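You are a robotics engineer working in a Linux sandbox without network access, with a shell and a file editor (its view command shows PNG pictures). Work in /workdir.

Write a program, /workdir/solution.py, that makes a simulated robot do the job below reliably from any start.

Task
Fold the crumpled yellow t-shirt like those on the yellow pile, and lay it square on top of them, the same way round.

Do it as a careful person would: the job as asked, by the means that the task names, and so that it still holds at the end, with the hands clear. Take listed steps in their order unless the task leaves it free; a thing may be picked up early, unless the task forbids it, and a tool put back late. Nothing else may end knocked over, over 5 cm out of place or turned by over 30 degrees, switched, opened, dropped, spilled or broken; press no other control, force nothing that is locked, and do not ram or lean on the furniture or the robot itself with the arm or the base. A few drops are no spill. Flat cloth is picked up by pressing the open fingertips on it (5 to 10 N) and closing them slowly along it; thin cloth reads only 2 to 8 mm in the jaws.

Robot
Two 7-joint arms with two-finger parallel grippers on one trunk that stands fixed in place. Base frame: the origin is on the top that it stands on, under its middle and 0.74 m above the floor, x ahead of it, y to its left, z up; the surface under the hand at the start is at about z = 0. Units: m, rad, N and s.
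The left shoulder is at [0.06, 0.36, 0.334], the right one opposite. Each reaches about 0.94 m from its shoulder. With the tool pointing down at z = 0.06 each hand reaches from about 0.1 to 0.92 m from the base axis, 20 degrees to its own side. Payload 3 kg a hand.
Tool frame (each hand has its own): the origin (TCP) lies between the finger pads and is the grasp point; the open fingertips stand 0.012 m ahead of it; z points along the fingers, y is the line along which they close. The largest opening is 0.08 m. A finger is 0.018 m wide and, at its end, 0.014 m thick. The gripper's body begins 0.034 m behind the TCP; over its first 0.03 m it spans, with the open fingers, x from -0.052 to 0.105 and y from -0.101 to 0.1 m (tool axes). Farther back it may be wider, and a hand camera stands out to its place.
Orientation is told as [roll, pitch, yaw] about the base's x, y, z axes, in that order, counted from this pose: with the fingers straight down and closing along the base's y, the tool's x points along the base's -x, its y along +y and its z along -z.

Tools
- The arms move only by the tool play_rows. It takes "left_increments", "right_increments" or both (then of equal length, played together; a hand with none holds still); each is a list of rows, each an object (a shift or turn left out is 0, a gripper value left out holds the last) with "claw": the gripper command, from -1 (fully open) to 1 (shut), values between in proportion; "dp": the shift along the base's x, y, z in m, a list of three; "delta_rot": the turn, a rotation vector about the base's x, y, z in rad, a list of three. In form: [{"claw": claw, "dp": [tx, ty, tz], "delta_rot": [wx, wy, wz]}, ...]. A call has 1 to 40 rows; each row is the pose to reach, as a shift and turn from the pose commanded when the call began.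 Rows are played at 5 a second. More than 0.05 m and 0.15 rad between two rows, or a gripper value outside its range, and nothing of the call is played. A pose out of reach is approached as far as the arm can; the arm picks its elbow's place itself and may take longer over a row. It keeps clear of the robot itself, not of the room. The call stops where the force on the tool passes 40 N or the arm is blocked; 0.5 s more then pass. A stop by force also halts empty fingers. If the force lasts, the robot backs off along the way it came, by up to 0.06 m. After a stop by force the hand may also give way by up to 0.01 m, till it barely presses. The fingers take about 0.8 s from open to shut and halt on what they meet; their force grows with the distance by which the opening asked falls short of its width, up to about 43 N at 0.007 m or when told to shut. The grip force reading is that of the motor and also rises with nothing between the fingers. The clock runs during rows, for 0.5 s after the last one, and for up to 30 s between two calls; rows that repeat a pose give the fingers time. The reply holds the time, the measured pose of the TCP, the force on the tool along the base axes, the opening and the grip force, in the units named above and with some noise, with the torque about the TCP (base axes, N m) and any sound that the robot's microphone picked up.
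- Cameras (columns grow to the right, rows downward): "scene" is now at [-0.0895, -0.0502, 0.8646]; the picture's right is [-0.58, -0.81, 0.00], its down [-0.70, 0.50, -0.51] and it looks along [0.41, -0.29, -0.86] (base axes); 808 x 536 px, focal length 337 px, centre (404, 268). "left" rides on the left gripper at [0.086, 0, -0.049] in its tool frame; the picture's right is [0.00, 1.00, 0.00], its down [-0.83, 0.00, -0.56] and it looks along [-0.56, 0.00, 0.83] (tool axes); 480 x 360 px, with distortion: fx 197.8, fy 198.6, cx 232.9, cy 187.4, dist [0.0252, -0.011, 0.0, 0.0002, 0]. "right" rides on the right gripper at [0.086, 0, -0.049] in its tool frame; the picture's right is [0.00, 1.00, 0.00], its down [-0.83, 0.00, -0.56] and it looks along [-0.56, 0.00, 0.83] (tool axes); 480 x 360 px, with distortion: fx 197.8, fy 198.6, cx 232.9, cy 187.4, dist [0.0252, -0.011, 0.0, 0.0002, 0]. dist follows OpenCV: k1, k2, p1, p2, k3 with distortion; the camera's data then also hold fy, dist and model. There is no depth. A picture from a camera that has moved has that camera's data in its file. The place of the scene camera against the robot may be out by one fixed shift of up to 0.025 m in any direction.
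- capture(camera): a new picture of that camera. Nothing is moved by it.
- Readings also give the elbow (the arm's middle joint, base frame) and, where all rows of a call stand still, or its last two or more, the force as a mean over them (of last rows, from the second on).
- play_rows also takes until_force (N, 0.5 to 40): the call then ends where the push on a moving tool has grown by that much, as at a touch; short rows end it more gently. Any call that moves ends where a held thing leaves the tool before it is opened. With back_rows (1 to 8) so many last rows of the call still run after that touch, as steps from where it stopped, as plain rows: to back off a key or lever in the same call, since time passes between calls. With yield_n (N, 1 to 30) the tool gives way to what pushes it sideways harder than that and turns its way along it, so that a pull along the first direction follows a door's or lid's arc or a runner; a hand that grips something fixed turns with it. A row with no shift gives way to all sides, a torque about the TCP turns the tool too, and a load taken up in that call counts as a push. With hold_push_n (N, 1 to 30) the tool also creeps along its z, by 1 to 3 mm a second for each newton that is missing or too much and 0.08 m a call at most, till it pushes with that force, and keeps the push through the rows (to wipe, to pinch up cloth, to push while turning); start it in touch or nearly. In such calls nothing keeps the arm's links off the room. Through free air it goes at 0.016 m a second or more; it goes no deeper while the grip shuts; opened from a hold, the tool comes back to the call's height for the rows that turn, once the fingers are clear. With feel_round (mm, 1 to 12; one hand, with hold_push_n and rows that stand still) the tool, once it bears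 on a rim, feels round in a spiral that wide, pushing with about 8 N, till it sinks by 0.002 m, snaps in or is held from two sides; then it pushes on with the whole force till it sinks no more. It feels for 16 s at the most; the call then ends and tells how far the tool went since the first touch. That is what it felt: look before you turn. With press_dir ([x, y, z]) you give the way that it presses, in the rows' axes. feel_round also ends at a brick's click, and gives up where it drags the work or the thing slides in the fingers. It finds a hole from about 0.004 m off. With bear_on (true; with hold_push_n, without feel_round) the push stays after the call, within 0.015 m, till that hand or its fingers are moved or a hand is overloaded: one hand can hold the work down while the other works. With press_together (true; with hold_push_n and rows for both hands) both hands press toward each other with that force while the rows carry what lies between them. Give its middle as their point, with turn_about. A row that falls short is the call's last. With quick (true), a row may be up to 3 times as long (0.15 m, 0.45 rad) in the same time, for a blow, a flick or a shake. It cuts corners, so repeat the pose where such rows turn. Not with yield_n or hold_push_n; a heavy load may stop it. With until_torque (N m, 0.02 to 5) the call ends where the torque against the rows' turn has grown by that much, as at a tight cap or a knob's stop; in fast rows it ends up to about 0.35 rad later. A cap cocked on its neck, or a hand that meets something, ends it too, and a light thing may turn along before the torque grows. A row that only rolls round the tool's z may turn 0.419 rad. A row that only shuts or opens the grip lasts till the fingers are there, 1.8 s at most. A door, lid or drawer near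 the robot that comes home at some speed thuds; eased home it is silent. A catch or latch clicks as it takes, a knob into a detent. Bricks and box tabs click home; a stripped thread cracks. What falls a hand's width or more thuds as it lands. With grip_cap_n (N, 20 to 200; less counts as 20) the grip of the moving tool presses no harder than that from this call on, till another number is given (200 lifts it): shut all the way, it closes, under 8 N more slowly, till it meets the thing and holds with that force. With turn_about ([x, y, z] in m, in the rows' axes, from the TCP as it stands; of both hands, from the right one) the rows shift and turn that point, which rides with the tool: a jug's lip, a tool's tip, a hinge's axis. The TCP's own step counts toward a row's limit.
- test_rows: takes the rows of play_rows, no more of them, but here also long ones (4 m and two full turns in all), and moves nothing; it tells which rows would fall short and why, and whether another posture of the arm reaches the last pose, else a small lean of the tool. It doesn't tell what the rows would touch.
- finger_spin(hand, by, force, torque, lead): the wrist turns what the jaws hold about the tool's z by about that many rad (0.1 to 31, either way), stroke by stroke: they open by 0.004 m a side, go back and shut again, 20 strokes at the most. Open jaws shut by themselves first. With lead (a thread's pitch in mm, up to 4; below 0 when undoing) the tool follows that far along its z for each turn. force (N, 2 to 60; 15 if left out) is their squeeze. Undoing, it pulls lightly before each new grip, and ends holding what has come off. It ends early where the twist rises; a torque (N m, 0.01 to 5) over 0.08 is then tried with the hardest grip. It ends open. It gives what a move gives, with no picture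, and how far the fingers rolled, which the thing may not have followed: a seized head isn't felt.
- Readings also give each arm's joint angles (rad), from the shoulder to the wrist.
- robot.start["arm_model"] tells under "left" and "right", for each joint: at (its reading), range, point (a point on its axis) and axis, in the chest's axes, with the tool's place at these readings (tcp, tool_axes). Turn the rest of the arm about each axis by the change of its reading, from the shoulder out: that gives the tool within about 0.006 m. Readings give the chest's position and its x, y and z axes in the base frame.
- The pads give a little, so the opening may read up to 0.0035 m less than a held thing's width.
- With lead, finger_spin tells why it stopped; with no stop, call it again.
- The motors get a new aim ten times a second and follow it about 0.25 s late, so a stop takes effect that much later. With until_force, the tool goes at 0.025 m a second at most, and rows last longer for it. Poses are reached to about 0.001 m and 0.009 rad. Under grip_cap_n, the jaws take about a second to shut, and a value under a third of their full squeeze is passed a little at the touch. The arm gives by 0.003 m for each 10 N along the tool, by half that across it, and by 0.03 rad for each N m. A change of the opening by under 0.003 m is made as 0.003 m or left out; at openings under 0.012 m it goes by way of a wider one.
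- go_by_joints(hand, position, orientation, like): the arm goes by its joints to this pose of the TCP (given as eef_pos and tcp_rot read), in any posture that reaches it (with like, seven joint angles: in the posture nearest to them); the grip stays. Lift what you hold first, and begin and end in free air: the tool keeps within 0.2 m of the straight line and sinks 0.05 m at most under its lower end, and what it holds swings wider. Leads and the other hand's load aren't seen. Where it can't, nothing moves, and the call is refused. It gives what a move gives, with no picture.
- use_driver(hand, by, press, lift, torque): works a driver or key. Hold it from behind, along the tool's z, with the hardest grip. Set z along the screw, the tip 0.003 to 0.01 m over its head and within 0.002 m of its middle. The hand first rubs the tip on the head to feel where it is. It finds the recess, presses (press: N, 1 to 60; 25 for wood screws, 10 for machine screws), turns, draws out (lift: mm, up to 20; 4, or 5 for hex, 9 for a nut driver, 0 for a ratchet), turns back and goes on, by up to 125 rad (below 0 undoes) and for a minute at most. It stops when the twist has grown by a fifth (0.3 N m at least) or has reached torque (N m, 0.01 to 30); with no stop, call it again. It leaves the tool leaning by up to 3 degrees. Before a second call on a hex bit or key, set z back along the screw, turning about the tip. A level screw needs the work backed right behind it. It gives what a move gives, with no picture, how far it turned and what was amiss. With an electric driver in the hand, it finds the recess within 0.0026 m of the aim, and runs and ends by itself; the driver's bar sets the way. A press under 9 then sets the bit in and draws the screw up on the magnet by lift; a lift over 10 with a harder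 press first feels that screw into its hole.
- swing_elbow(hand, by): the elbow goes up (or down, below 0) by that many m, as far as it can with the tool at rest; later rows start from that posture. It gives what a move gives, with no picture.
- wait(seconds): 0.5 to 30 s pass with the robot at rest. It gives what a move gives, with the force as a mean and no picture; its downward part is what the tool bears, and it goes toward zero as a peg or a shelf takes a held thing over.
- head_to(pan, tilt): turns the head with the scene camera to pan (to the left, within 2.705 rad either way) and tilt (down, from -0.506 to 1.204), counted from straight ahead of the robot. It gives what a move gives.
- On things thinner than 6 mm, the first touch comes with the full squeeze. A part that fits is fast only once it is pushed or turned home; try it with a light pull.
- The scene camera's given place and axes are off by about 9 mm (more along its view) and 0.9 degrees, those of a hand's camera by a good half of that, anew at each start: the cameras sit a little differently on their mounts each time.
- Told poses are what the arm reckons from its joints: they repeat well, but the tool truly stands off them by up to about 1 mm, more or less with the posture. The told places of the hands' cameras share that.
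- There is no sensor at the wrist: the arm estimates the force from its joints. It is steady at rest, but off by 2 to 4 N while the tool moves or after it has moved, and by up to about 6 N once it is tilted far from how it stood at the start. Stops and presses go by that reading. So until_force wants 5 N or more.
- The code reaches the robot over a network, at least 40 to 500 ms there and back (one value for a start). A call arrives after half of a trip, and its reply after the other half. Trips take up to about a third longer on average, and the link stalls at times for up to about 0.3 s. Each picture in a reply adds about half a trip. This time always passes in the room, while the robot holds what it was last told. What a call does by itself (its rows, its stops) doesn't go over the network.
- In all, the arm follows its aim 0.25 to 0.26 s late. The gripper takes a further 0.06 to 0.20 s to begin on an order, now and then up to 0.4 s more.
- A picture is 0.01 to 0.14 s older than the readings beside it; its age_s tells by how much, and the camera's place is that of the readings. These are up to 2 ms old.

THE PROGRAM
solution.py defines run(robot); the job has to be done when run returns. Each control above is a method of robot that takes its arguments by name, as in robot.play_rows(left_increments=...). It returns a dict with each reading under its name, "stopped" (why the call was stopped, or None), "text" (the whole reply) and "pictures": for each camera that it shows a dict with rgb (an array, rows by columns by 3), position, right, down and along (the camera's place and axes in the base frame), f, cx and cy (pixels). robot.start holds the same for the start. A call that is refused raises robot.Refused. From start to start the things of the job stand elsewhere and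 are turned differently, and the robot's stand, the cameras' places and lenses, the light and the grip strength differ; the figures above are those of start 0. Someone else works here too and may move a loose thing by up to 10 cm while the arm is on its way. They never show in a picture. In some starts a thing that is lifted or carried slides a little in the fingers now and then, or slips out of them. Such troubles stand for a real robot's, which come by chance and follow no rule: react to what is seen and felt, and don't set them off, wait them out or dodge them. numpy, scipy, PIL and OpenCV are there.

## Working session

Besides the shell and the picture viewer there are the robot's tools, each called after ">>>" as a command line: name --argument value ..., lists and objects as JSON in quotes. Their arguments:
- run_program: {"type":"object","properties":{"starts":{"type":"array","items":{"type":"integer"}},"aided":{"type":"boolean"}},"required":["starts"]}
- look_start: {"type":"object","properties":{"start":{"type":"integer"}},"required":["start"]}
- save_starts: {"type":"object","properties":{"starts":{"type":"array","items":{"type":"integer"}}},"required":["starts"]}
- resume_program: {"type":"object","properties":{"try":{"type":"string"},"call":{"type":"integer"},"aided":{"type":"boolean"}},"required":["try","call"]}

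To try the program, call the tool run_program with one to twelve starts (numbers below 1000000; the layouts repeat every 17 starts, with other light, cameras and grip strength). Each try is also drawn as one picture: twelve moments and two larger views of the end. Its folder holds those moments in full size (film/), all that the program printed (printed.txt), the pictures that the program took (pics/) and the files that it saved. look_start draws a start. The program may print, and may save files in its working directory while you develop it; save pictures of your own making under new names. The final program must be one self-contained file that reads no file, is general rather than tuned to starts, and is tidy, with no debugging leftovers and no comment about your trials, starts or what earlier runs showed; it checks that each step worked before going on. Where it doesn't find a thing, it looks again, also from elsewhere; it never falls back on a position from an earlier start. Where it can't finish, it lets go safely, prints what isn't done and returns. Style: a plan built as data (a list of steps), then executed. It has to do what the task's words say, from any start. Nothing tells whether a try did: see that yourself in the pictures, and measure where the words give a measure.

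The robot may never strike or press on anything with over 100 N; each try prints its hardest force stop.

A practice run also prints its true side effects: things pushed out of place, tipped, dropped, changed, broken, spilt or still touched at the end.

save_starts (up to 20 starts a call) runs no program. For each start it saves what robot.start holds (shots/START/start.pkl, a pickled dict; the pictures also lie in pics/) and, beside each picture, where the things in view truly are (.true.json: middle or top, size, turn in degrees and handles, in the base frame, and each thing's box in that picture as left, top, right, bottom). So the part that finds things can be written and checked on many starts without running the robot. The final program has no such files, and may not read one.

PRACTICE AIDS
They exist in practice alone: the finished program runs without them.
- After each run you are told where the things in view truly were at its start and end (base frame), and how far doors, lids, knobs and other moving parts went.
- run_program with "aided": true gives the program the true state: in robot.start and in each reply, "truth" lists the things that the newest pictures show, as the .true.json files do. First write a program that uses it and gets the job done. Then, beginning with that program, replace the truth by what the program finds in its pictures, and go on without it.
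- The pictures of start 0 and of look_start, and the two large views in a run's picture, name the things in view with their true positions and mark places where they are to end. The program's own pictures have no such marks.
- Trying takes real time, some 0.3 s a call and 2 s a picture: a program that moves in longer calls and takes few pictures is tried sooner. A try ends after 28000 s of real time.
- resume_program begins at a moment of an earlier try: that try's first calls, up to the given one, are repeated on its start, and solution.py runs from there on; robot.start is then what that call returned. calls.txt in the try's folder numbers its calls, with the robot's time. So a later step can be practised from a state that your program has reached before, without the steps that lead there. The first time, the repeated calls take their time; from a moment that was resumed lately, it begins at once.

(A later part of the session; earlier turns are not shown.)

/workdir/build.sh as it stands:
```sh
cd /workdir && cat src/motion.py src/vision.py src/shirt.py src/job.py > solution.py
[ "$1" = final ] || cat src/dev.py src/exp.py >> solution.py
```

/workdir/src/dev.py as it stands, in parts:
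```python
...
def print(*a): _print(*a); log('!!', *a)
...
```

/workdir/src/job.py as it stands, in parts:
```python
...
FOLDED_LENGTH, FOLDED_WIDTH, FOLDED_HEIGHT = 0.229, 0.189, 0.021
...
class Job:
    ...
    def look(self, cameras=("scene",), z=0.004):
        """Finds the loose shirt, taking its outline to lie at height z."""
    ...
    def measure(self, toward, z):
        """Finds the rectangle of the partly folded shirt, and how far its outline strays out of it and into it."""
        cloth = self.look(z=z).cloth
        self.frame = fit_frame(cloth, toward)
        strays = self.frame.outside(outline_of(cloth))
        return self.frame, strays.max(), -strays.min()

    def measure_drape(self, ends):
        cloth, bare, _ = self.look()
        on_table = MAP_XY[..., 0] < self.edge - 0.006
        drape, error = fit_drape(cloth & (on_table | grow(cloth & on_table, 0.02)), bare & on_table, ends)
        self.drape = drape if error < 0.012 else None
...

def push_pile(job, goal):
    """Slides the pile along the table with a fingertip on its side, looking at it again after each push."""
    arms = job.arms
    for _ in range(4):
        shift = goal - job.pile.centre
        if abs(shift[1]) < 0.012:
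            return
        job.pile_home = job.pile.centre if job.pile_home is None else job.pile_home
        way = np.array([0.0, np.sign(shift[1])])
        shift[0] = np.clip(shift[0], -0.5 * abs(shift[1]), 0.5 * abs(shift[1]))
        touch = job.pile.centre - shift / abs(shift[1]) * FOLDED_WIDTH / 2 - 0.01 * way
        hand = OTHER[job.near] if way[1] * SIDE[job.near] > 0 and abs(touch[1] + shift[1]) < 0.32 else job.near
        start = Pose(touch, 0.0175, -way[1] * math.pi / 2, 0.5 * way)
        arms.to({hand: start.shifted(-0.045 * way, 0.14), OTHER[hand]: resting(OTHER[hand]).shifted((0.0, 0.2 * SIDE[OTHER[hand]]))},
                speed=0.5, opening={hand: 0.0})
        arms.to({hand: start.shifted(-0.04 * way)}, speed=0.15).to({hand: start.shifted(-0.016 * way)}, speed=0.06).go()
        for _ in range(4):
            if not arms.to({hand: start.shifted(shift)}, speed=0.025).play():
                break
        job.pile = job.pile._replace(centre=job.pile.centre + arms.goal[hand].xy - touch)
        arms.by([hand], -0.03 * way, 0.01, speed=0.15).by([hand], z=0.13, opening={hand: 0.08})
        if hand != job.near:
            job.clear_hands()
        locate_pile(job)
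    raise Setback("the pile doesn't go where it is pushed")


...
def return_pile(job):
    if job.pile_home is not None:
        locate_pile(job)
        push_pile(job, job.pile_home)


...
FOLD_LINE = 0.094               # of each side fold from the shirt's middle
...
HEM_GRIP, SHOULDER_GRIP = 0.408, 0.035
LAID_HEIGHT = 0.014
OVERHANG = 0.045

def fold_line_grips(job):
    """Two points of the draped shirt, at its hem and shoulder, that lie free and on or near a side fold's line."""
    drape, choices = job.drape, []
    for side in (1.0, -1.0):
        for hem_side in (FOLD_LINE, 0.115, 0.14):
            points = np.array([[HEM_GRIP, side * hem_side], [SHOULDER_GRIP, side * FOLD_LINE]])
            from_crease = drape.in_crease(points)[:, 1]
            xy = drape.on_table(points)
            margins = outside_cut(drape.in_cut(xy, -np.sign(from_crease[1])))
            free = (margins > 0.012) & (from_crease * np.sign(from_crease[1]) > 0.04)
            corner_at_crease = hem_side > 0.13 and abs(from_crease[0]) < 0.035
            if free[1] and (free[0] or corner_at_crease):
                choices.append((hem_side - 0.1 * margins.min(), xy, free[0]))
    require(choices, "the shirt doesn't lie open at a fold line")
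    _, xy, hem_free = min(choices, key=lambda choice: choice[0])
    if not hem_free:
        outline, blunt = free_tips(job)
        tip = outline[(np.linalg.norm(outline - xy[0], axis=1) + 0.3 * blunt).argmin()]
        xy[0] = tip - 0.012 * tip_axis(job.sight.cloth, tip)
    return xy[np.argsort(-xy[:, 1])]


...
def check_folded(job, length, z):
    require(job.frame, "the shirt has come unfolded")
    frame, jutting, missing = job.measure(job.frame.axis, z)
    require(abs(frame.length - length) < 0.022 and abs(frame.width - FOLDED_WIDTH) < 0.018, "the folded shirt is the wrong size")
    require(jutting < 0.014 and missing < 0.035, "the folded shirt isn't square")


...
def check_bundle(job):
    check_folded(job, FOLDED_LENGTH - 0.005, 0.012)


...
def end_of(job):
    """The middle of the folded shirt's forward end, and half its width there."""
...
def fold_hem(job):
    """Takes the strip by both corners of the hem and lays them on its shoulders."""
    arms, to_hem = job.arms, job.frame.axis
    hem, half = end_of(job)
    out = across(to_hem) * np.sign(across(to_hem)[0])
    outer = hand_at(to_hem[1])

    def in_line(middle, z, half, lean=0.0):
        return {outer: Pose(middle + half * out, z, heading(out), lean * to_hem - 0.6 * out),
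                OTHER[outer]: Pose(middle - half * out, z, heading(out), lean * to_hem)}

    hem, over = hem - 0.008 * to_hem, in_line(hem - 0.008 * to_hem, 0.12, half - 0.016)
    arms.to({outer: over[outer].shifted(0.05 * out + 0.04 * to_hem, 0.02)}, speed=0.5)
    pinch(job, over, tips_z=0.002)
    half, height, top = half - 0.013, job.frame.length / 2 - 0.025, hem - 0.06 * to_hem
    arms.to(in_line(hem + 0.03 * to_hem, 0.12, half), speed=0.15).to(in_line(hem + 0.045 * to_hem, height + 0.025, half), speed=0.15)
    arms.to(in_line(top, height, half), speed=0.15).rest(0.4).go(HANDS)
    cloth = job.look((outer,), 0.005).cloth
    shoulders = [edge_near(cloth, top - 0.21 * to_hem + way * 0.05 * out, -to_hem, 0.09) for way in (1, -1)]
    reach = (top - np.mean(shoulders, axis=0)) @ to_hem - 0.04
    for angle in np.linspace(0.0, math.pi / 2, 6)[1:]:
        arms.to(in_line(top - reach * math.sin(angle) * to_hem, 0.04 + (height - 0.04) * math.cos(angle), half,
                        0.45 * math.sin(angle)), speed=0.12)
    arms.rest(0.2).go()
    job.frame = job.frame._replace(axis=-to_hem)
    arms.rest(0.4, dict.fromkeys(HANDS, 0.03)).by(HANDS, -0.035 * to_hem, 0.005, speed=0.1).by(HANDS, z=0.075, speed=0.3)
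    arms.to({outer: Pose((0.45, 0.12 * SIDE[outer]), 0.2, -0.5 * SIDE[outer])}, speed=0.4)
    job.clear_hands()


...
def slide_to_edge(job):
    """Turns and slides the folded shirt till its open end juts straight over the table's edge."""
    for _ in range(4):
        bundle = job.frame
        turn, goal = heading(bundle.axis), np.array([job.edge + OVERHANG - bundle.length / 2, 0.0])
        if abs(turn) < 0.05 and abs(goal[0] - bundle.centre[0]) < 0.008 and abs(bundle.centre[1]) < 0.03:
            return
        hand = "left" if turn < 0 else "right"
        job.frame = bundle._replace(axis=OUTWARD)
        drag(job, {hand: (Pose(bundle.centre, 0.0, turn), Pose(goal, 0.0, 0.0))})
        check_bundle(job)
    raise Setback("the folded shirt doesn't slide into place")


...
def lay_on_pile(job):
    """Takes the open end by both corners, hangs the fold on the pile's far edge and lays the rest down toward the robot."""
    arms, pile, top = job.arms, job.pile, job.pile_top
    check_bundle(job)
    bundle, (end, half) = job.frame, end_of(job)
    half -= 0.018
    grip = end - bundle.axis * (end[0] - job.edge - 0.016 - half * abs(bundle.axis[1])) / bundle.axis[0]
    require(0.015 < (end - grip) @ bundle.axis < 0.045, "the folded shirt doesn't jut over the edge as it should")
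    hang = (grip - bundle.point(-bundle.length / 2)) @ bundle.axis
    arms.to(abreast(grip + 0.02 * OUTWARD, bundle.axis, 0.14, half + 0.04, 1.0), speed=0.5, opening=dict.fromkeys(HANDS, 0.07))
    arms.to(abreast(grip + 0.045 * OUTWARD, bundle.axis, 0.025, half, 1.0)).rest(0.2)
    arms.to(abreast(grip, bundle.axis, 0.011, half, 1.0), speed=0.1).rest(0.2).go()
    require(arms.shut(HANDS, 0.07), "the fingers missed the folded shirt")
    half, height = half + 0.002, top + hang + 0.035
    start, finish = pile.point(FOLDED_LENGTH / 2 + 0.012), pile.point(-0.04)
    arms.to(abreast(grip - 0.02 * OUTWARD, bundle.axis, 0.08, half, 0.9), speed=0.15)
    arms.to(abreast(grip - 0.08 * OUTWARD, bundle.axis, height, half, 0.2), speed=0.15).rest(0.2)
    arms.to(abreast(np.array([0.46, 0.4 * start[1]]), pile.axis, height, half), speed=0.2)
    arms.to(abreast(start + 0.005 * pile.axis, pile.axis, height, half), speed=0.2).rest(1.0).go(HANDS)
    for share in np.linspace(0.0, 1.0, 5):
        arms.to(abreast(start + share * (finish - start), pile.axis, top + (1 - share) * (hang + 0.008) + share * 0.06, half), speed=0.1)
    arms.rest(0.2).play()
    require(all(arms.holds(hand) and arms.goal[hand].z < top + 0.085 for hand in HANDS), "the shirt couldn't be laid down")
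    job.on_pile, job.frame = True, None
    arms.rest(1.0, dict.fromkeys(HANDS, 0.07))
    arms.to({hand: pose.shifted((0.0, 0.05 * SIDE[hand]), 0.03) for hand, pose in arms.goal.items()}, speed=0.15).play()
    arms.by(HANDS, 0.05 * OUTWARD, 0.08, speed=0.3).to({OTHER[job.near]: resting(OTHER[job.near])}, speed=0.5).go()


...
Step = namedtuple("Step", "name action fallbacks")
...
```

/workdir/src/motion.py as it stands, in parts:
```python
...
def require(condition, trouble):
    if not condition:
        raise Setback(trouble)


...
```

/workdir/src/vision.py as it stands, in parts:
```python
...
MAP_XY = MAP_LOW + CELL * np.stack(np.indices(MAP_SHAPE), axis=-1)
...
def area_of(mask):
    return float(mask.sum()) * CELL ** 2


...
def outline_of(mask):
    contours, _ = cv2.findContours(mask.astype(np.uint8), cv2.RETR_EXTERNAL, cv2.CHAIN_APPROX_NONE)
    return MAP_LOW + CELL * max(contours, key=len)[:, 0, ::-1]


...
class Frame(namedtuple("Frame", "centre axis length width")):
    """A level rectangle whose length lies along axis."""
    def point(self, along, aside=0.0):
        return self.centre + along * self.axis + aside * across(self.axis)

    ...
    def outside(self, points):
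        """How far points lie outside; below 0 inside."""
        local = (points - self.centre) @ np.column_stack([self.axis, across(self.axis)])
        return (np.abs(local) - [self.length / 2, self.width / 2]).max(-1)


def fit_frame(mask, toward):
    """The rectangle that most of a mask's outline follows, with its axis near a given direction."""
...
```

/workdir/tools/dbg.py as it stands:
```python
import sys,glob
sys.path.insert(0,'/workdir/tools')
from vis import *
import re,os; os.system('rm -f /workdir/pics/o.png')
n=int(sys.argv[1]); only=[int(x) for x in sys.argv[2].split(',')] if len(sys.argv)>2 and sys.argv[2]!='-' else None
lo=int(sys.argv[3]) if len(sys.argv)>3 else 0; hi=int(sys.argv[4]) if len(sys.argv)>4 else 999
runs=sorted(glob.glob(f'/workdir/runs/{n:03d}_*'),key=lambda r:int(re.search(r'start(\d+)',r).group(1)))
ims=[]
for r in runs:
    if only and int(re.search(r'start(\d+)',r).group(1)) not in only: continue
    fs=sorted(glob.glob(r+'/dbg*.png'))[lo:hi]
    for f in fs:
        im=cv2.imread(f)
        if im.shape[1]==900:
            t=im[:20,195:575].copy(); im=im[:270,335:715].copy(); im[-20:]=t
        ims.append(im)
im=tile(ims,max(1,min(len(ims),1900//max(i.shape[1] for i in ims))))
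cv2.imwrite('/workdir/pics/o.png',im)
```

View /workdir/pics/o.png

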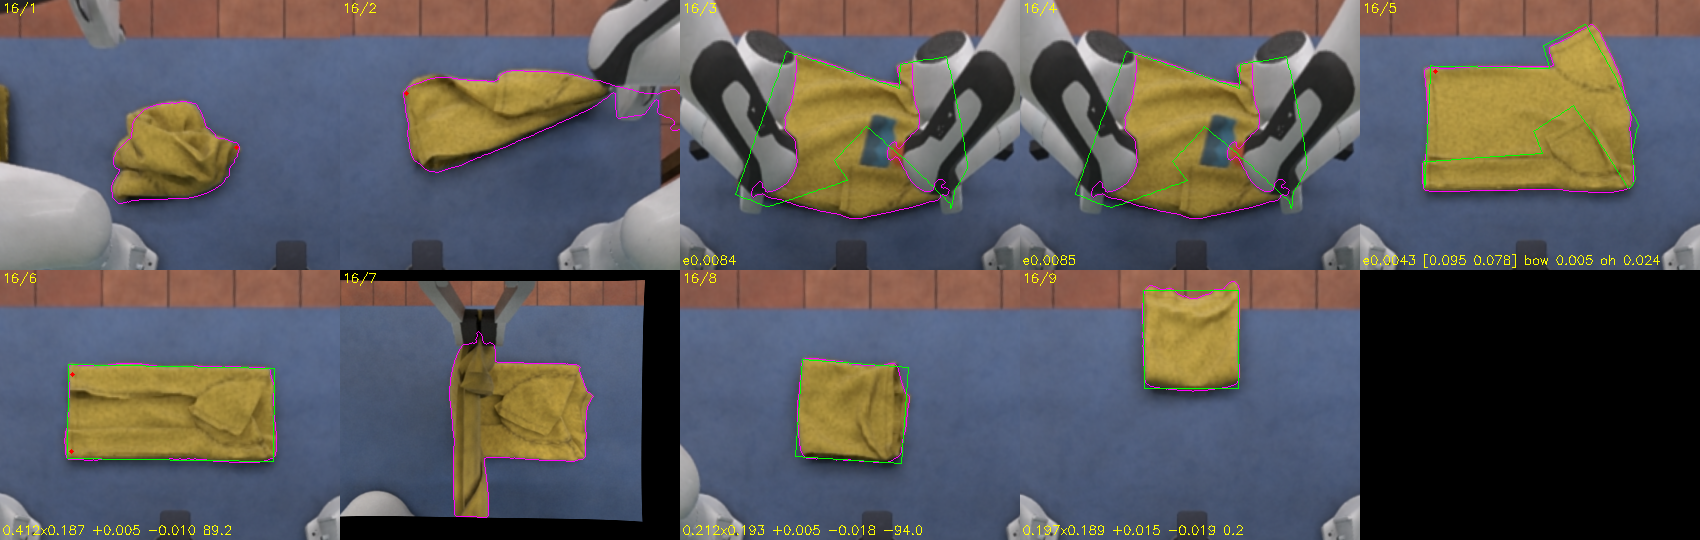

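```bash
cd /workdir && python3 - <<'E'
p='src/job.py'; s=open(p).read()
s=s.replace('''        cloth = self.look(z=z).cloth
        self.frame = fit_frame(cloth, toward)
        strays = self.frame.outside(outline_of(cloth))
        return self.frame, strays.max(), -strays.min()
''','''        cloth = self.look(z=z).cloth
        lying = cloth & (MAP_XY[..., 0] < self.edge)
        frame = fit_frame(lying, toward)
        strays = frame.outside(outline_of(lying))
        if area_of(cloth & ~lying) > 0.001 and self.frame.length:
            frame = frame._replace(centre=frame.point((self.frame.length - frame.length) / 2), length=self.frame.length)
        self.frame = frame
        return frame, strays.max(), -strays.min()
''')
s=s.replace('''    job.frame = job.frame._replace(axis=-to_hem)
''','''    job.frame = Frame(None, -to_hem, None, None)
''')
s=s.replace("check_folded(job, FOLDED_LENGTH - 0.005, 0.012)","check_folded(job, FOLDED_LENGTH - 0.008, 0.012)")
s=s.replace("[SHOULDER_GRIP, side * FOLD_LINE]])","[SHOULDER_GRIP + 0.004, side * (FOLD_LINE + 0.008)]])")
s=s.replace("OVERHANG = 0.045","OVERHANG = 0.042")
s=s.replace('''    bundle, (end, half) = job.frame, end_of(job)
    half -= 0.018
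''','''    bundle = job.frame
    end, half = bundle.point(bundle.length / 2), bundle.width / 2 - 0.018
''')
s=s.replace("require(0.015 < (end - grip) @ bundle.axis < 0.045","require(0.012 < (end - grip) @ bundle.axis < 0.045")
open(p,'w').write(s)
E
sh build.sh; python3 tools/dry.py 5; grep "  >" /tmp/dry_start16/log.txt; grep -A4 "^#" /tmp/dry_start16/log.txt | grep "^      [lr] " | tail -24 | cut -c1-230 | sed 's/np.float64//g'
```

```text
edge 0.504
['000_scene.png', '007_scene.png', '010_scene.png', '017_scene.png', '023_scene.png', '026_scene.png', '030_scene.png', '035_scene.png', '038_scene.png', '042_scene.png', '047_scene.png', '050_scene.png', '054_scene.png']
[ 0.1614  0.     -1.5934  0.1957 -0.1026  2.8223]
[[ 0.4183  0.1341]
 [ 0.3011 -0.2159]]
['045_scene.png', '055_scene.png', '058_scene.png', '063_scene.png', '067_scene.png', '071_scene.png'] ['058_scene.png', '063_scene.png', '064_left.png', '065_right.png', '067_scene.png', '068_left.png', '069_right.png', '070_left.png', '072_scene.png', '073_left.png', '074_right.png', '077_scene.png', '082_left.png', '087_left.png', '090_scene.png', '092_scene.png', '093_left.png', '094_right.png', '096_scene.png', '097_left.png', '098_right.png', '100_scene.png', '101_left.png', '102_right.png', '104_scene.png', '105_left.png', '106_right.png', '108_scene.png', '109_left.png', '110_right.png', '112_scene.png', '113_left.png', '114_right.png', '118_left.png']
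False
['096_left.png', '109_left.png', '115_left.png', '119_left.png', '123_left.png', '127_left.png', '131_left.png', '135_left.png', '139_left.png', '142_left.png', '144_left.png']
  > agreeing 548
  > e0.0084
  > e0.0085
  > e0.0043
  > [0.095 0.078] bow 0.005 oh 0.024
  > 0.412x0.187 +0.005 -0.010 89.2
  > 0.212x0.193 +0.005 -0.018 -94.0
  > 0.212x0.189 +0.004 -0.009 0.3
  > [0.312 0.642] 1.8 sea 2.3
  > [0.317 0.482] 3.1 sea 4.4
  > [0.317 0.482] 3.1 sea 4.4
  > [0.317 0.482] 3.1 sea 4.4
  > [0.317 0.482] 3.1 sea 4.4
      r [(0.217682), (0.204837), (0.014)] [(0.0), (-1e-06), (-0.014812)] F[0, 0, (6.0)] w0.003 g0.0
      l [(0.373278), (0.142524), (0.180862)] [(0.0), (0.599999), (-0.014811)] F[0, 0, 0] w0.003 g0.1
      r [(0.213794), (0.144888), (0.180862)] [(0.0), (-1e-06), (-0.014812)] F[0, 0, 0] w0.003 g0.0
      l [(0.370853), (-0.021208), (0.04)] [(0.509694), (0.576759), (0.139443)] F[0, 0, 0] w0.003 g0.1
      r [(0.211369), (-0.018844), (0.04)] [(0.45), (-1e-06), (-0.014812)] F[0, 0, 0] w0.003 g0.0
      l [(0.400002), (0.299998), (0.26)] [(-0.0), (-1e-06), (-1.570796)] F[0, 0, 0] w0.03 g0.1
      r [(0.4), (-0.3), (0.26)] [(-0.0), (-1e-06), (1.570796)] F[0, 0, 0] w0.03 g0.0
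      l [(0.295769), (0.046952), (0.035)] [(-0.0), (-1e-06), (-1.640174)] F[0, 0, 0] w0.08 g0.1
      l [(0.295769), (0.046952), (0.008)] [(0.0), (-1e-06), (-1.640174)] F[0, 0, (24.0)] w0.08 g0.1
      l [(0.400002), (0.299998), (0.26)] [(0.0), (-1e-06), (-1.570796)] F[0, 0, 0] w0.08 g0.1
      l [(0.405002), (0.654998), (0.3)] [(0.0), (0.549999), (0.0)] F[0, 0, 0] w0.08 g0.1
      l [(0.311932), (0.762297), (0.0175)] [(0.0), (0.499999), (1.570796)] F[0, 0, 0] w0.003 g0.1
      r [(0.4), (-0.5), (0.26)] [(-0.0), (-1e-06), (1.570796)] F[0, 0, 0] w0.03 g0.0
      l [(0.311932), (0.604498), (0.0175)] [(0.0), (0.499999), (1.570796)] F[0, 0, 0] w0.003 g0.1
      l [(0.411932), (0.499998), (0.3)] [(-0.0), (0.549999), (-0.0)] F[0, 0, 0] w0.08 g0.1
      l [(0.342374), (0.361973), (0.0175)] [(0.0), (0.499999), (-1.570796)] F[0, 0, 0] w0.003 g0.1
      l [(0.337612), (0.395498), (0.0175)] [(-0.054627), (0.499768), (-1.584741)] F[0, 0, 0] w0.003 g0.1
      l [(0.411932), (0.499998), (0.3)] [(0.0), (0.549999), (0.0)] F[0, 0, 0] w0.08 g0.1
      l [(0.342374), (0.361973), (0.0175)] [(0.0), (0.499999), (-1.570796)] F[0, 0, 0] w0.003 g0.1
      l [(0.337612), (0.395498), (0.0175)] [(-0.054627), (0.499768), (-1.584741)] F[0, 0, 0] w0.003 g0.1
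      l [(0.411932), (0.499998), (0.3)] [(0.0), (0.549999), (0.0)] F[0, 0, 0] w0.08 g0.1
      l [(0.342374), (0.361973), (0.0175)] [(0.0), (0.499999), (-1.570796)] F[0, 0, 0] w0.003 g0.1
      l [(0.337612), (0.395498), (0.0175)] [(-0.054627), (0.499768), (-1.584741)] F[0, 0, 0] w0.003 g0.1
      l [(0.411932), (0.499998), (0.3)] [(0.0), (0.549999), (0.0)] F[0, 0, 0] w0.08 g0.1Traceback (most recent call last):
  File "/workdir/tools/dry.py", line 28, in <module>
    fetch_pile(job); lay_on_pile(job); smooth_collar(job)
    ~~~~~~~~~~^^^^^
  File "/workdir/solution.py", line 774, in fetch_pile
    push_pile(job, np.array([x, math.copysign(TWO_HAND_REACH - 0.03, y)]))
    ~~~~~~~~~^^^^^^^^^^^^^^^^^^^^^^^^^^^^^^^^^^^^^^^^^^^^^^^^^^^^^^^^^^^^^
  File "/workdir/solution.py", line 758, in push_pile
    raise Setback("the pile doesn't go where it is pushed")
solution.Setback: the pile doesn't go where it is pushed
```

```bash
cd /workdir && python3 - <<'E'
p='src/job.py'; s=open(p).read()
s=s.replace("def push_pile(job, goal):","def push_pile(job, goal, tolerance=0.025):").replace("if abs(shift[1]) < 0.012:","if abs(shift[1]) < tolerance:").replace("push_pile(job, job.pile_home)","push_pile(job, job.pile_home, 0.012)")
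open(p,'w').write(s)
E
sh build.sh; python3 tools/dry.py 5 | tail -3; grep "  >" /tmp/dry_start16/log.txt | tail -3; grep -A4 "^#" /tmp/dry_start16/log.txt | grep "^      [lr] " | tail -22 | cut -c1-230 | sed 's/np.float64//g'
```

```text
False
['096_left.png', '109_left.png', '115_left.png', '119_left.png', '123_left.png', '127_left.png', '131_left.png', '135_left.png', '139_left.png', '142_left.png', '144_left.png']
the shirt doesn't lie square on the pile
  > [0.317 0.482] 3.1 sea 4.4
  > 0.212x0.189 +0.004 -0.009 0.3
  > [0.306 0.475] -5.5 sea -3.1
      r [(0.520694), (-0.077389), (0.011)] [(1.020572), (-0.160357), (1.320688)] F[0, 0, (15.000000000000004)] w0.07 g0.0
      l [(0.520002), (0.075513), (0.011)] [(-1.020572), (-0.160357), (-1.311609)] F[0, 0, (15.000000000000004)] w0.003 g0.1
      r [(0.520694), (-0.077389), (0.011)] [(1.020572), (-0.160357), (1.320688)] F[0, 0, (15.000000000000004)] w0.003 g0.0
      l [(0.44379), (0.567876), (0.255798)] [(-0.0), (-0.300001), (-1.517059)] F[0, 0, 0] w0.003 g0.1
      r [(0.452216), (0.411199), (0.255798)] [(0.0), (-0.540001), (1.624533)] F[0, 0, 0] w0.003 g0.0
      l [(0.272538), (0.558665), (0.102)] [(0.0), (-0.300001), (-1.517059)] F[0, 0, 0] w0.003 g0.1
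      r [(0.280964), (0.401988), (0.102)] [(-0.0), (-0.300001), (1.624533)] F[0, 0, 0] w0.003 g0.0
      l [(0.272538), (0.608665), (0.132)] [(0.0), (-0.300001), (-1.517059)] F[0, 0, 0] w0.07 g0.1
      r [(0.280964), (0.351988), (0.132)] [(0.0), (-0.300001), (1.624533)] F[0, 0, 0] w0.07 g0.0
      l [(0.322538), (0.608665), (0.212)] [(0.0), (-0.300001), (-1.517059)] F[0, 0, 0] w0.07 g0.1
      r [(0.4), (-0.299999), (0.26)] [(-0.0), (-1e-06), (1.570796)] F[0, 0, 0] w0.07 g0.0
      l [(0.300373), (0.506632), (0.078)] [(0.0), (0.799999), (0.053737)] F[0, 0, 0] w0.08 g0.1
      l [(0.200517), (0.501261), (0.078)] [(0.0), (0.799999), (0.053737)] F[0, 0, 0] w0.08 g0.1
      l [(0.303058), (0.456704), (0.078)] [(0.0), (0.799999), (0.053737)] F[0, 0, 0] w0.08 g0.1
      l [(0.203202), (0.451333), (0.078)] [(0.0), (0.799999), (0.053737)] F[0, 0, 0] w0.08 g0.1
      l [(0.416693), (0.482474), (0.3)] [(0.0), (0.549999), (-0.0)] F[0, 0, 0] w0.08 g0.1
      l [(0.416693), (0.482474), (0.3)] [(0.0), (0.549999), (0.0)] F[0, 0, 0] w0.05 g0.1
      r [(0.4), (-0.299999), (0.26)] [(-0.0), (-1e-06), (1.570796)] F[0, 0, 0] w0.05 g0.0
      l [(0.416693), (0.482474), (0.3)] [(0.0), (0.549999), (0.0)] F[0, 0, 0] w0.05 g0.1
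      r [(0.4), (-0.299999), (0.26)] [(-0.0), (-1e-06), (1.570796)] F[0, 0, 0] w0.05 g0.0
      l [(0.4), (0.3), (0.26)] [(0.0), (0.0), (-1.570796)] F[0, 0, 0] w0.05 g0.1
      r [(0.4), (-0.3), (0.26)] [(0.0), (0.0), (1.570796)] F[0, 0, 0] w0.05 g0.0
```

```bash
cd /workdir && cat > src/exp.py <<'E'
PATIENCE = 2
_cp = check_pile
def _soft(job):
    try: _cp(job)
    except Setback as e: print('SOFT', e)
_soft.__name__ = 'check_pile'
PLAN = [Step(s.name, _soft if s.action is _cp else s.action, [_soft if f is _cp else f for f in s.fallbacks]) for s in PLAN]; check_pile = _soft
E
sh build.sh; python3 -c "import solution"
```

```text
(no output)
```

>>> run_program --starts '[17,18,20,25,29,33]'

```text
start 17: the program ran to its end; ended at 74 s after 52 calls; force stops 0; side effects: tee pile was pushed out of place; picture: runs/037_start17/film.png
truly, at the start (base frame, m): yellow t-shirt middle [0.245, -0.162, 0.026], its own corners (two of the hem, then the upper outer ends) [[0.227, -0.155, 0.001], [0.26, -0.213, 0.001], [0.281, -0.25, 0.005], [0.181, -0.087, 0.001]], the middle of its top edge [0.243, -0.277, 0.001], 24% lying open
truly, at the end (base frame, m): yellow t-shirt middle [0.245, -0.162, 0.026], its own corners (two of the hem, then the upper outer ends) [[0.227, -0.155, 0.001], [0.26, -0.213, 0.001], [0.281, -0.25, 0.005], [0.181, -0.087, 0.001]], the middle of its top edge [0.243, -0.277, 0.001], 24% lying open; folded yellow t-shirt middle [0.274, 0.371, 0.031], turned 93.0 degrees; folded yellow t-shirt middle [0.261, 0.372, 0.01], turned 88.0 degrees
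Couldn't make room beside the pile: the left hand fell short
Couldn't clear the hands: the left hand fell short
Couldn't make room beside the pile: the left hand fell short
Couldn't clear the hands: the left hand fell short
Couldn't make room beside the pile: the left hand fell short
Couldn't clear the hands: the left hand fell short
Couldn't put the pile back in its place: the left hand fell short
Couldn't clear the hands: the left hand fell short
Couldn't put the pile back in its place: the left hand fell short
Couldn't clear the hands: the left hand fell short
Couldn't put the pile back in its place: the left hand fell short
Couldn't clear the hands: the left hand fell short
Couldn't put the pile back in its place: the left hand fell short
Couldn't clear the hands: the left hand fell short
undone ['make room beside the pile', 'open the shirt out', 'fold in the first side', 'fold in the second side', 'check the side folds', 'give the hands room along the strip', 'fold the hem up to the shoulders', 'check the folded shirt', "slide it to the table's edge", 'bring the pile within reach of both hands', 'lay the shirt on the pile', 'smooth the collar', 'check the pile', 'put the pile back in its place', 'clear the hands']

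start 18: the program ran to its end; ended at 339 s after 146 calls; force stops 2, the hardest at 40 N; side effects: none; picture: runs/037_start18/film.png
truly, at the start (base frame, m): yellow t-shirt middle [0.228, -0.074, 0.026], its own corners (two of the hem, then the upper outer ends) [[0.211, -0.065, 0.001], [0.237, -0.127, 0.001], [0.255, -0.165, 0.005], [0.172, 0.007, 0.001]], the middle of its top edge [0.214, -0.188, 0.001], 24% lying open
truly, at the end (base frame, m): yellow t-shirt middle [0.29, 0.027, 0.007], its own corners (two of the hem, then the upper outer ends) [[0.412, -0.119, 0.004], [0.216, -0.239, 0.008], [0.418, 0.036, 0.008], [0.368, 0.217, 0.009]], the middle of its top edge [0.232, 0.217, 0.002], 60% lying open; folded yellow t-shirt middle [0.305, 0.355, 0.031], turned 91.0 degrees; folded yellow t-shirt middle [0.295, 0.351, 0.01], turned 89.0 degrees
Couldn't fold in the first side: the first fold doesn't come out straight
Couldn't fold in the first side: the shirt doesn't lie flat
Couldn't fold in the first side: the shirt doesn't lie open at a fold line
undone ['fold in the first side', 'fold in the second side', 'check the side folds', 'give the hands room along the strip', 'fold the hem up to the shoulders', 'check the folded shirt', "slide it to the table's edge", 'bring the pile within reach of both hands', 'lay the shirt on the pile', 'smooth the collar', 'check the pile']

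start 20: the program ran to its end; ended at 455 s after 177 calls; force stops 5, the hardest at 40 N; side effects: none; picture: runs/037_start20/film.png
truly, at the start (base frame, m): yellow t-shirt middle [0.182, 0.085, 0.026], its own corners (two of the hem, then the upper outer ends) [[0.163, 0.086, 0.001], [0.213, 0.041, 0.001], [0.245, 0.014, 0.005], [0.097, 0.135, 0.001]], the middle of its top edge [0.218, -0.024, 0.001], 24% lying open; folded yellow t-shirt middle [0.305, 0.505, 0.031], turned 91.0 degrees; folded yellow t-shirt middle [0.295, 0.501, 0.01], turned 89.0 degrees
truly, at the end (base frame, m): yellow t-shirt middle [0.311, 0.506, 0.053], its own corners (two of the hem, then the upper outer ends) [[0.209, 0.447, 0.047], [0.176, 0.55, 0.05], [0.308, 0.457, 0.051], [0.308, 0.553, 0.056]], the middle of its top edge [0.214, 0.511, 0.057], 30% lying open; folded yellow t-shirt middle [0.305, 0.505, 0.031], turned 91.0 degrees; folded yellow t-shirt middle [0.295, 0.501, 0.01], turned 89.0 degrees
Couldn't fold in the first side: the first fold doesn't come out straight
undone []

start 25: the program ran to its end; ended at 359 s after 145 calls; force stops 1, the hardest at 40 N; side effects: none; picture: runs/037_start25/film.png
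truly, at the start (base frame, m): yellow t-shirt middle [0.208, -0.048, 0.026], its own corners (two of the hem, then the upper outer ends) [[0.193, -0.036, 0.001], [0.206, -0.102, 0.001], [0.214, -0.143, 0.005], [0.17, 0.043, 0.001]], the middle of its top edge [0.169, -0.157, 0.001], 24% lying open; folded yellow t-shirt middle [0.305, 0.355, 0.031], turned 91.0 degrees
truly, at the end (base frame, m): yellow t-shirt middle [0.317, 0.104, 0.011], its own corners (two of the hem, then the upper outer ends) [[0.411, -0.071, 0.002], [0.148, -0.088, 0.016], [0.433, 0.053, 0.006], [0.387, 0.259, 0.002]], the middle of its top edge [0.384, 0.239, 0.026], 50% lying open; folded yellow t-shirt middle [0.305, 0.355, 0.031], turned 91.0 degrees; folded yellow t-shirt middle [0.295, 0.351, 0.01], turned 89.0 degrees
Couldn't fold in the first side: the first fold doesn't come out straight
Couldn't fold in the first side: the shirt doesn't lie flat
Couldn't fold in the first side: the shirt doesn't lie open at a fold line
undone ['fold in the first side', 'fold in the second side', 'check the side folds', 'give the hands room along the strip', 'fold the hem up to the shoulders', 'check the folded shirt', "slide it to the table's edge", 'bring the pile within reach of both hands', 'lay the shirt on the pile', 'smooth the collar', 'check the pile']

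start 29: the program ran to its end; ended at 284 s after 125 calls; force stops 1, the hardest at 40 N; side effects: none; picture: runs/037_start29/film.png
truly, at the start (base frame, m): yellow t-shirt middle [0.231, 0.118, 0.026], its own corners (two of the hem, then the upper outer ends) [[0.215, 0.128, 0.001], [0.237, 0.065, 0.001], [0.252, 0.026, 0.005], [0.18, 0.203, 0.001]], the middle of its top edge [0.21, 0.005, 0.001], 24% lying open; folded yellow t-shirt middle [0.305, 0.455, 0.031], turned 91.0 degrees; folded yellow t-shirt middle [0.295, 0.451, 0.01], turned 89.0 degrees
truly, at the end (base frame, m): yellow t-shirt middle [0.312, 0.45, 0.054], its own corners (two of the hem, then the upper outer ends) [[0.206, 0.409, 0.048], [0.211, 0.491, 0.052], [0.305, 0.405, 0.052], [0.308, 0.496, 0.055]], the middle of its top edge [0.214, 0.454, 0.047], 29% lying open; folded yellow t-shirt middle [0.305, 0.455, 0.031], turned 91.0 degrees; folded yellow t-shirt middle [0.295, 0.451, 0.01], turned 89.0 degrees
undone []

start 33: the program ran to its end; ended at 304 s after 127 calls; force stops 1, the hardest at 40 N; side effects: none; picture: runs/037_start33/film.png
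truly, at the start (base frame, m): yellow t-shirt middle [0.262, 0.241, 0.026], its own corners (two of the hem, then the upper outer ends) [[0.245, 0.25, 0.001], [0.271, 0.188, 0.001], [0.288, 0.149, 0.005], [0.207, 0.323, 0.001]], the middle of its top edge [0.247, 0.127, 0.001], 24% lying open; folded yellow t-shirt middle [0.305, 0.655, 0.031], turned 91.0 degrees; folded yellow t-shirt middle [0.295, 0.651, 0.01], turned 89.0 degrees
truly, at the end (base frame, m): yellow t-shirt middle [0.309, 0.663, 0.054], its own corners (two of the hem, then the upper outer ends) [[0.19, 0.612, 0.049], [0.214, 0.713, 0.059], [0.309, 0.629, 0.046], [0.308, 0.693, 0.066]], the middle of its top edge [0.212, 0.662, 0.047], 28% lying open; folded yellow t-shirt middle [0.299, 0.661, 0.031], turned 92.0 degrees; folded yellow t-shirt middle [0.289, 0.656, 0.01], turned 89.0 degrees
Couldn't fold in the first side: the shirt doesn't lie open at a fold line
undone []
```

```bash
cd /workdir; python3 tools/dbg.py 37 29,33
```

```text
(no output)
```

View /workdir/pics/o.png

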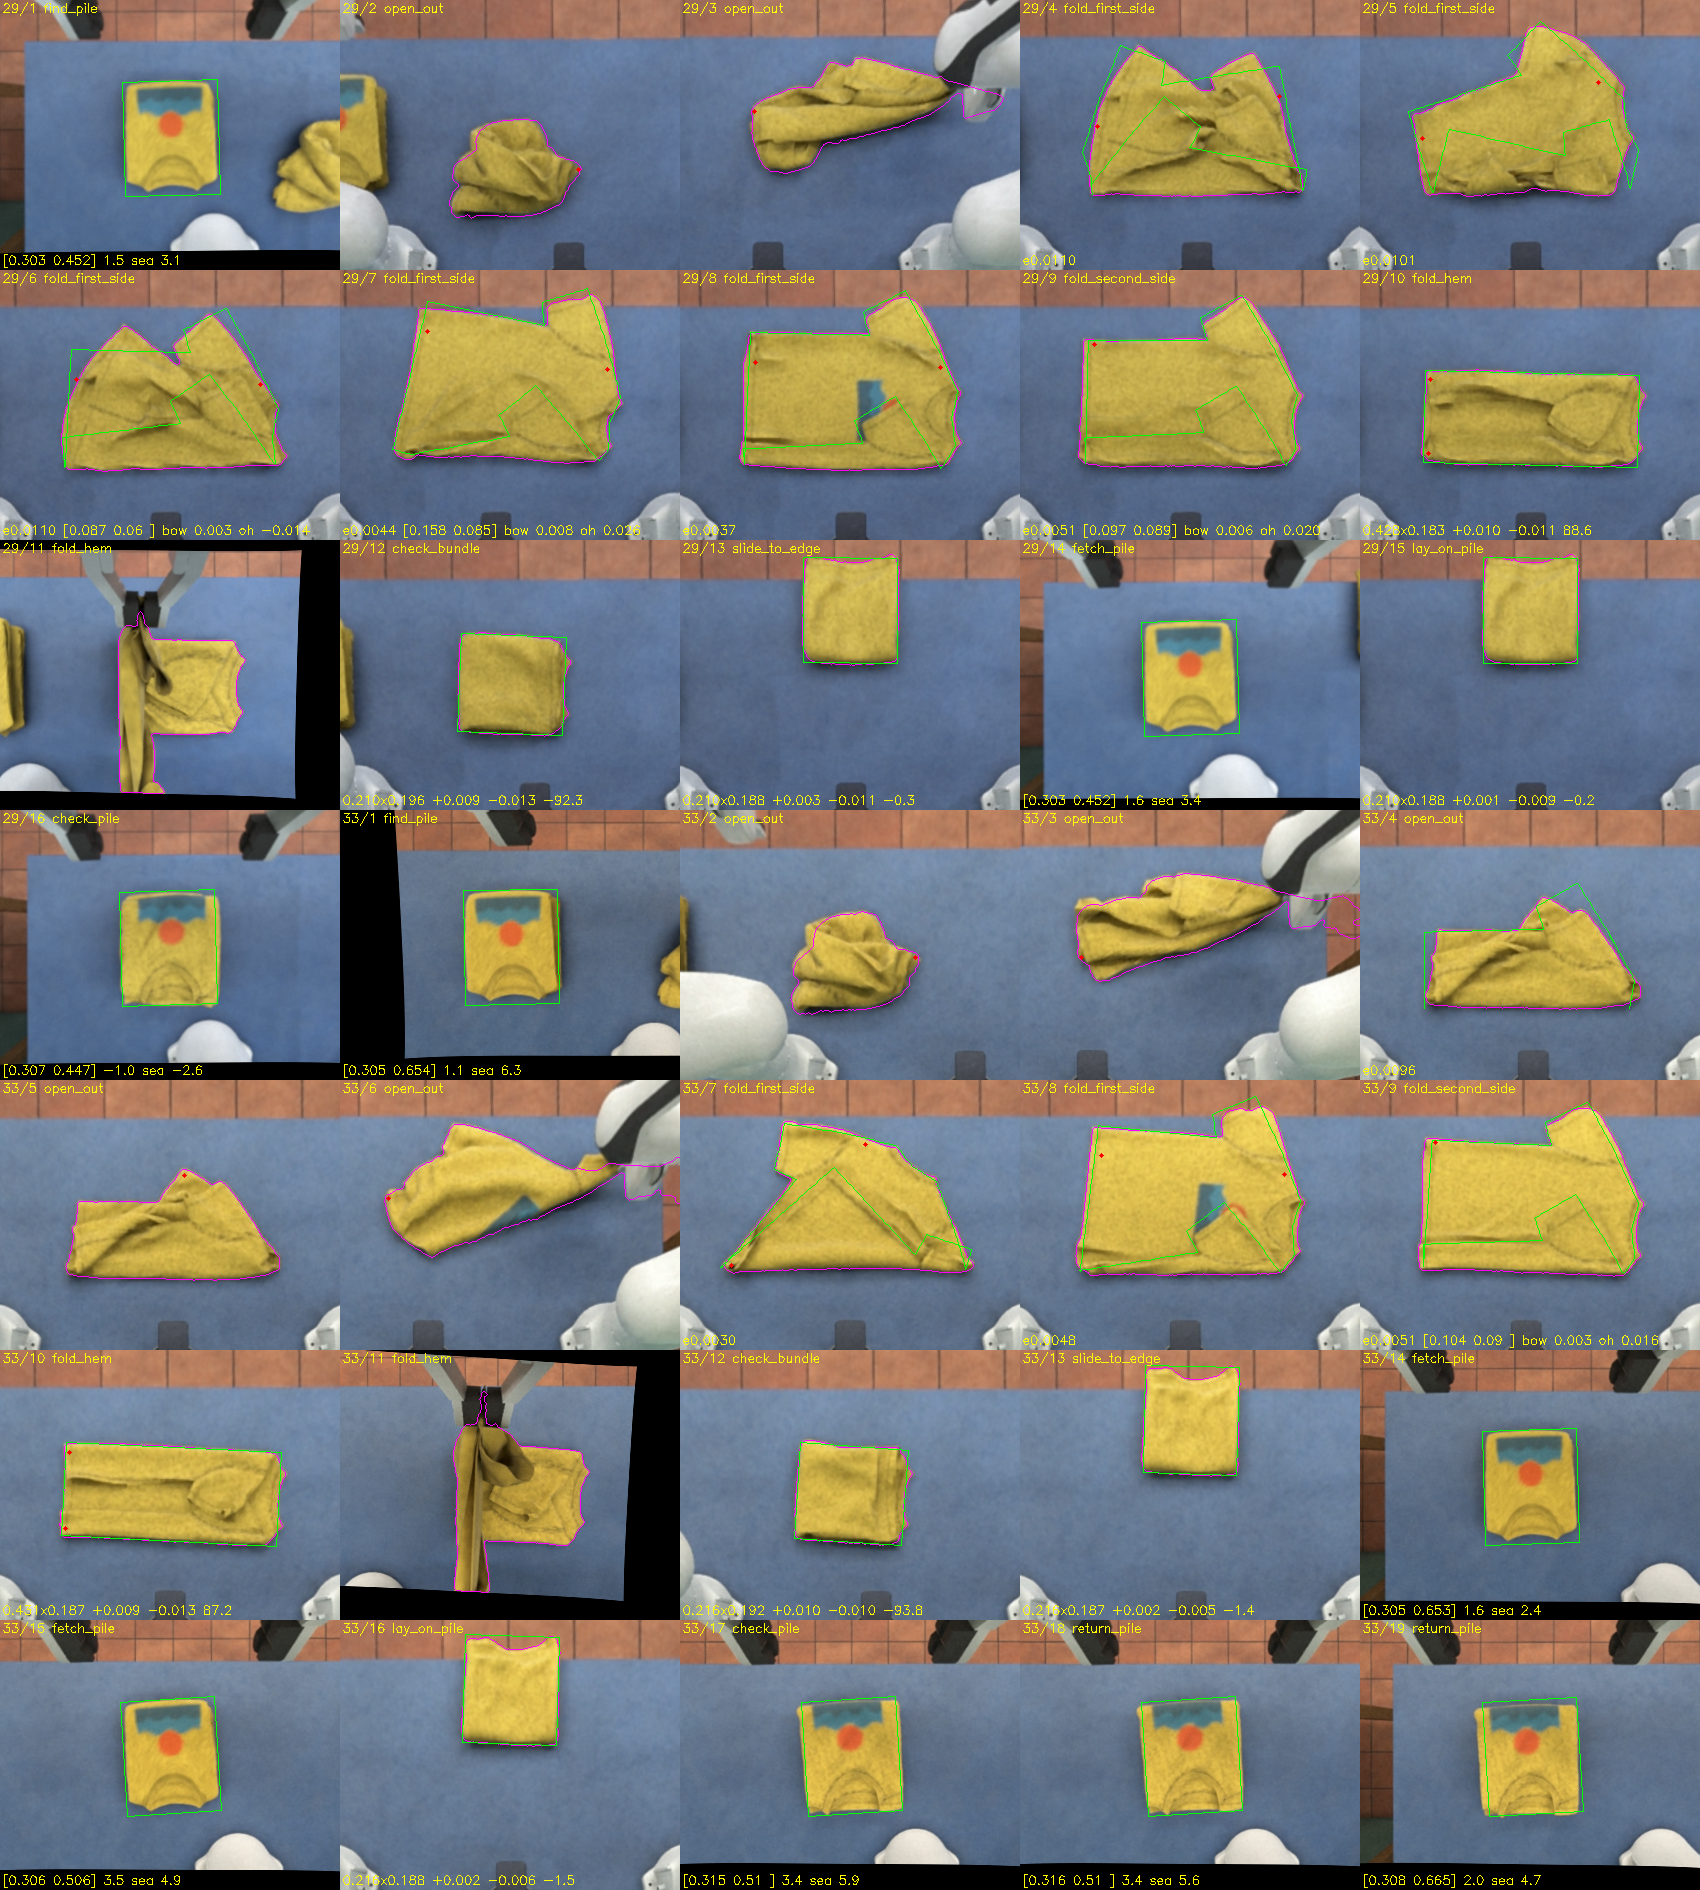

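View /workdir/runs/037_start29/film.png

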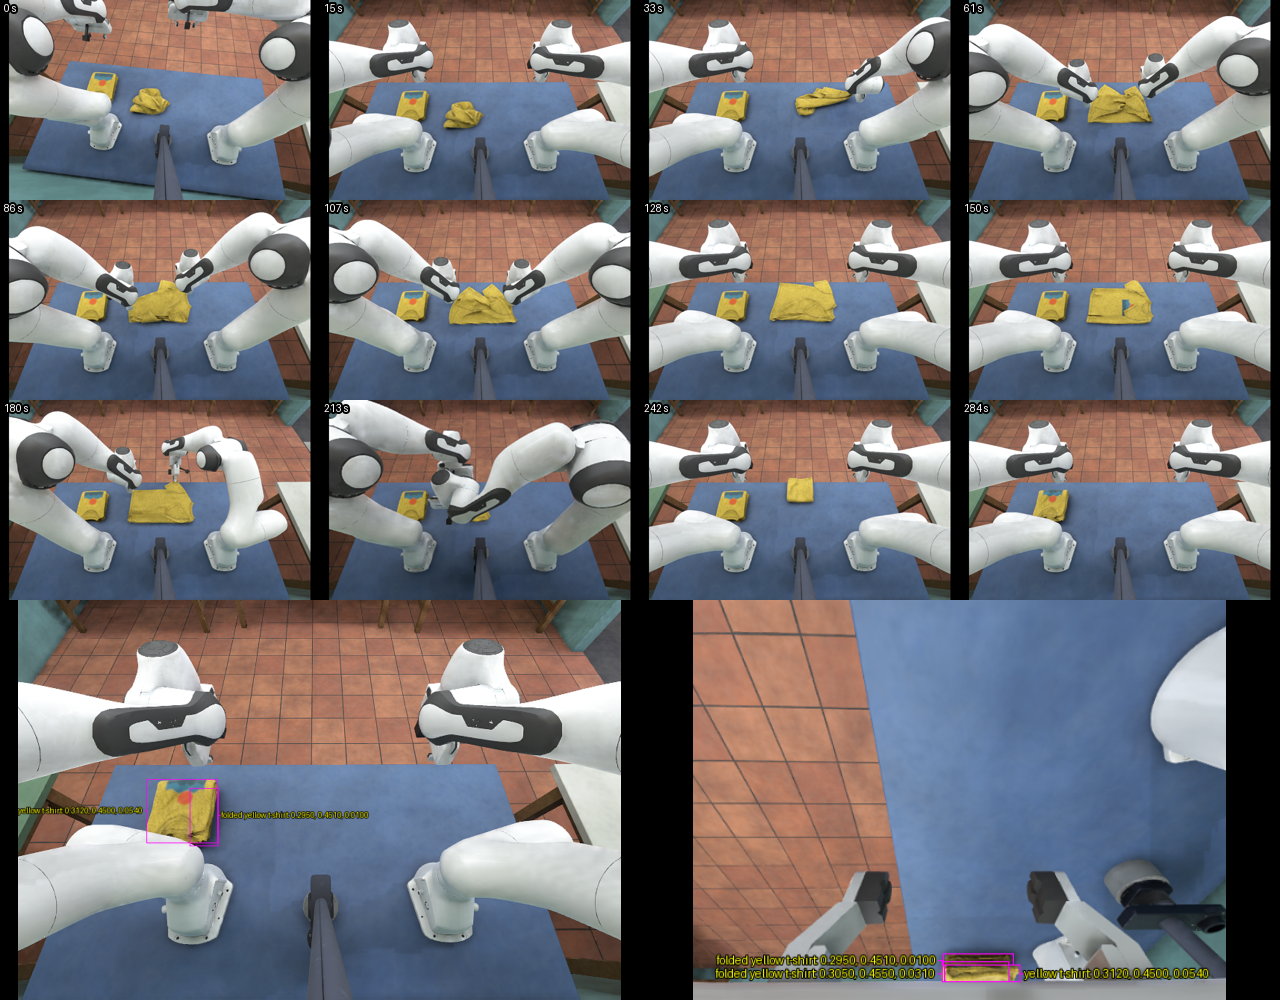

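```bash
cd /workdir && python3 tools/dbg.py 37 18,25
```

```text
(no output)
```

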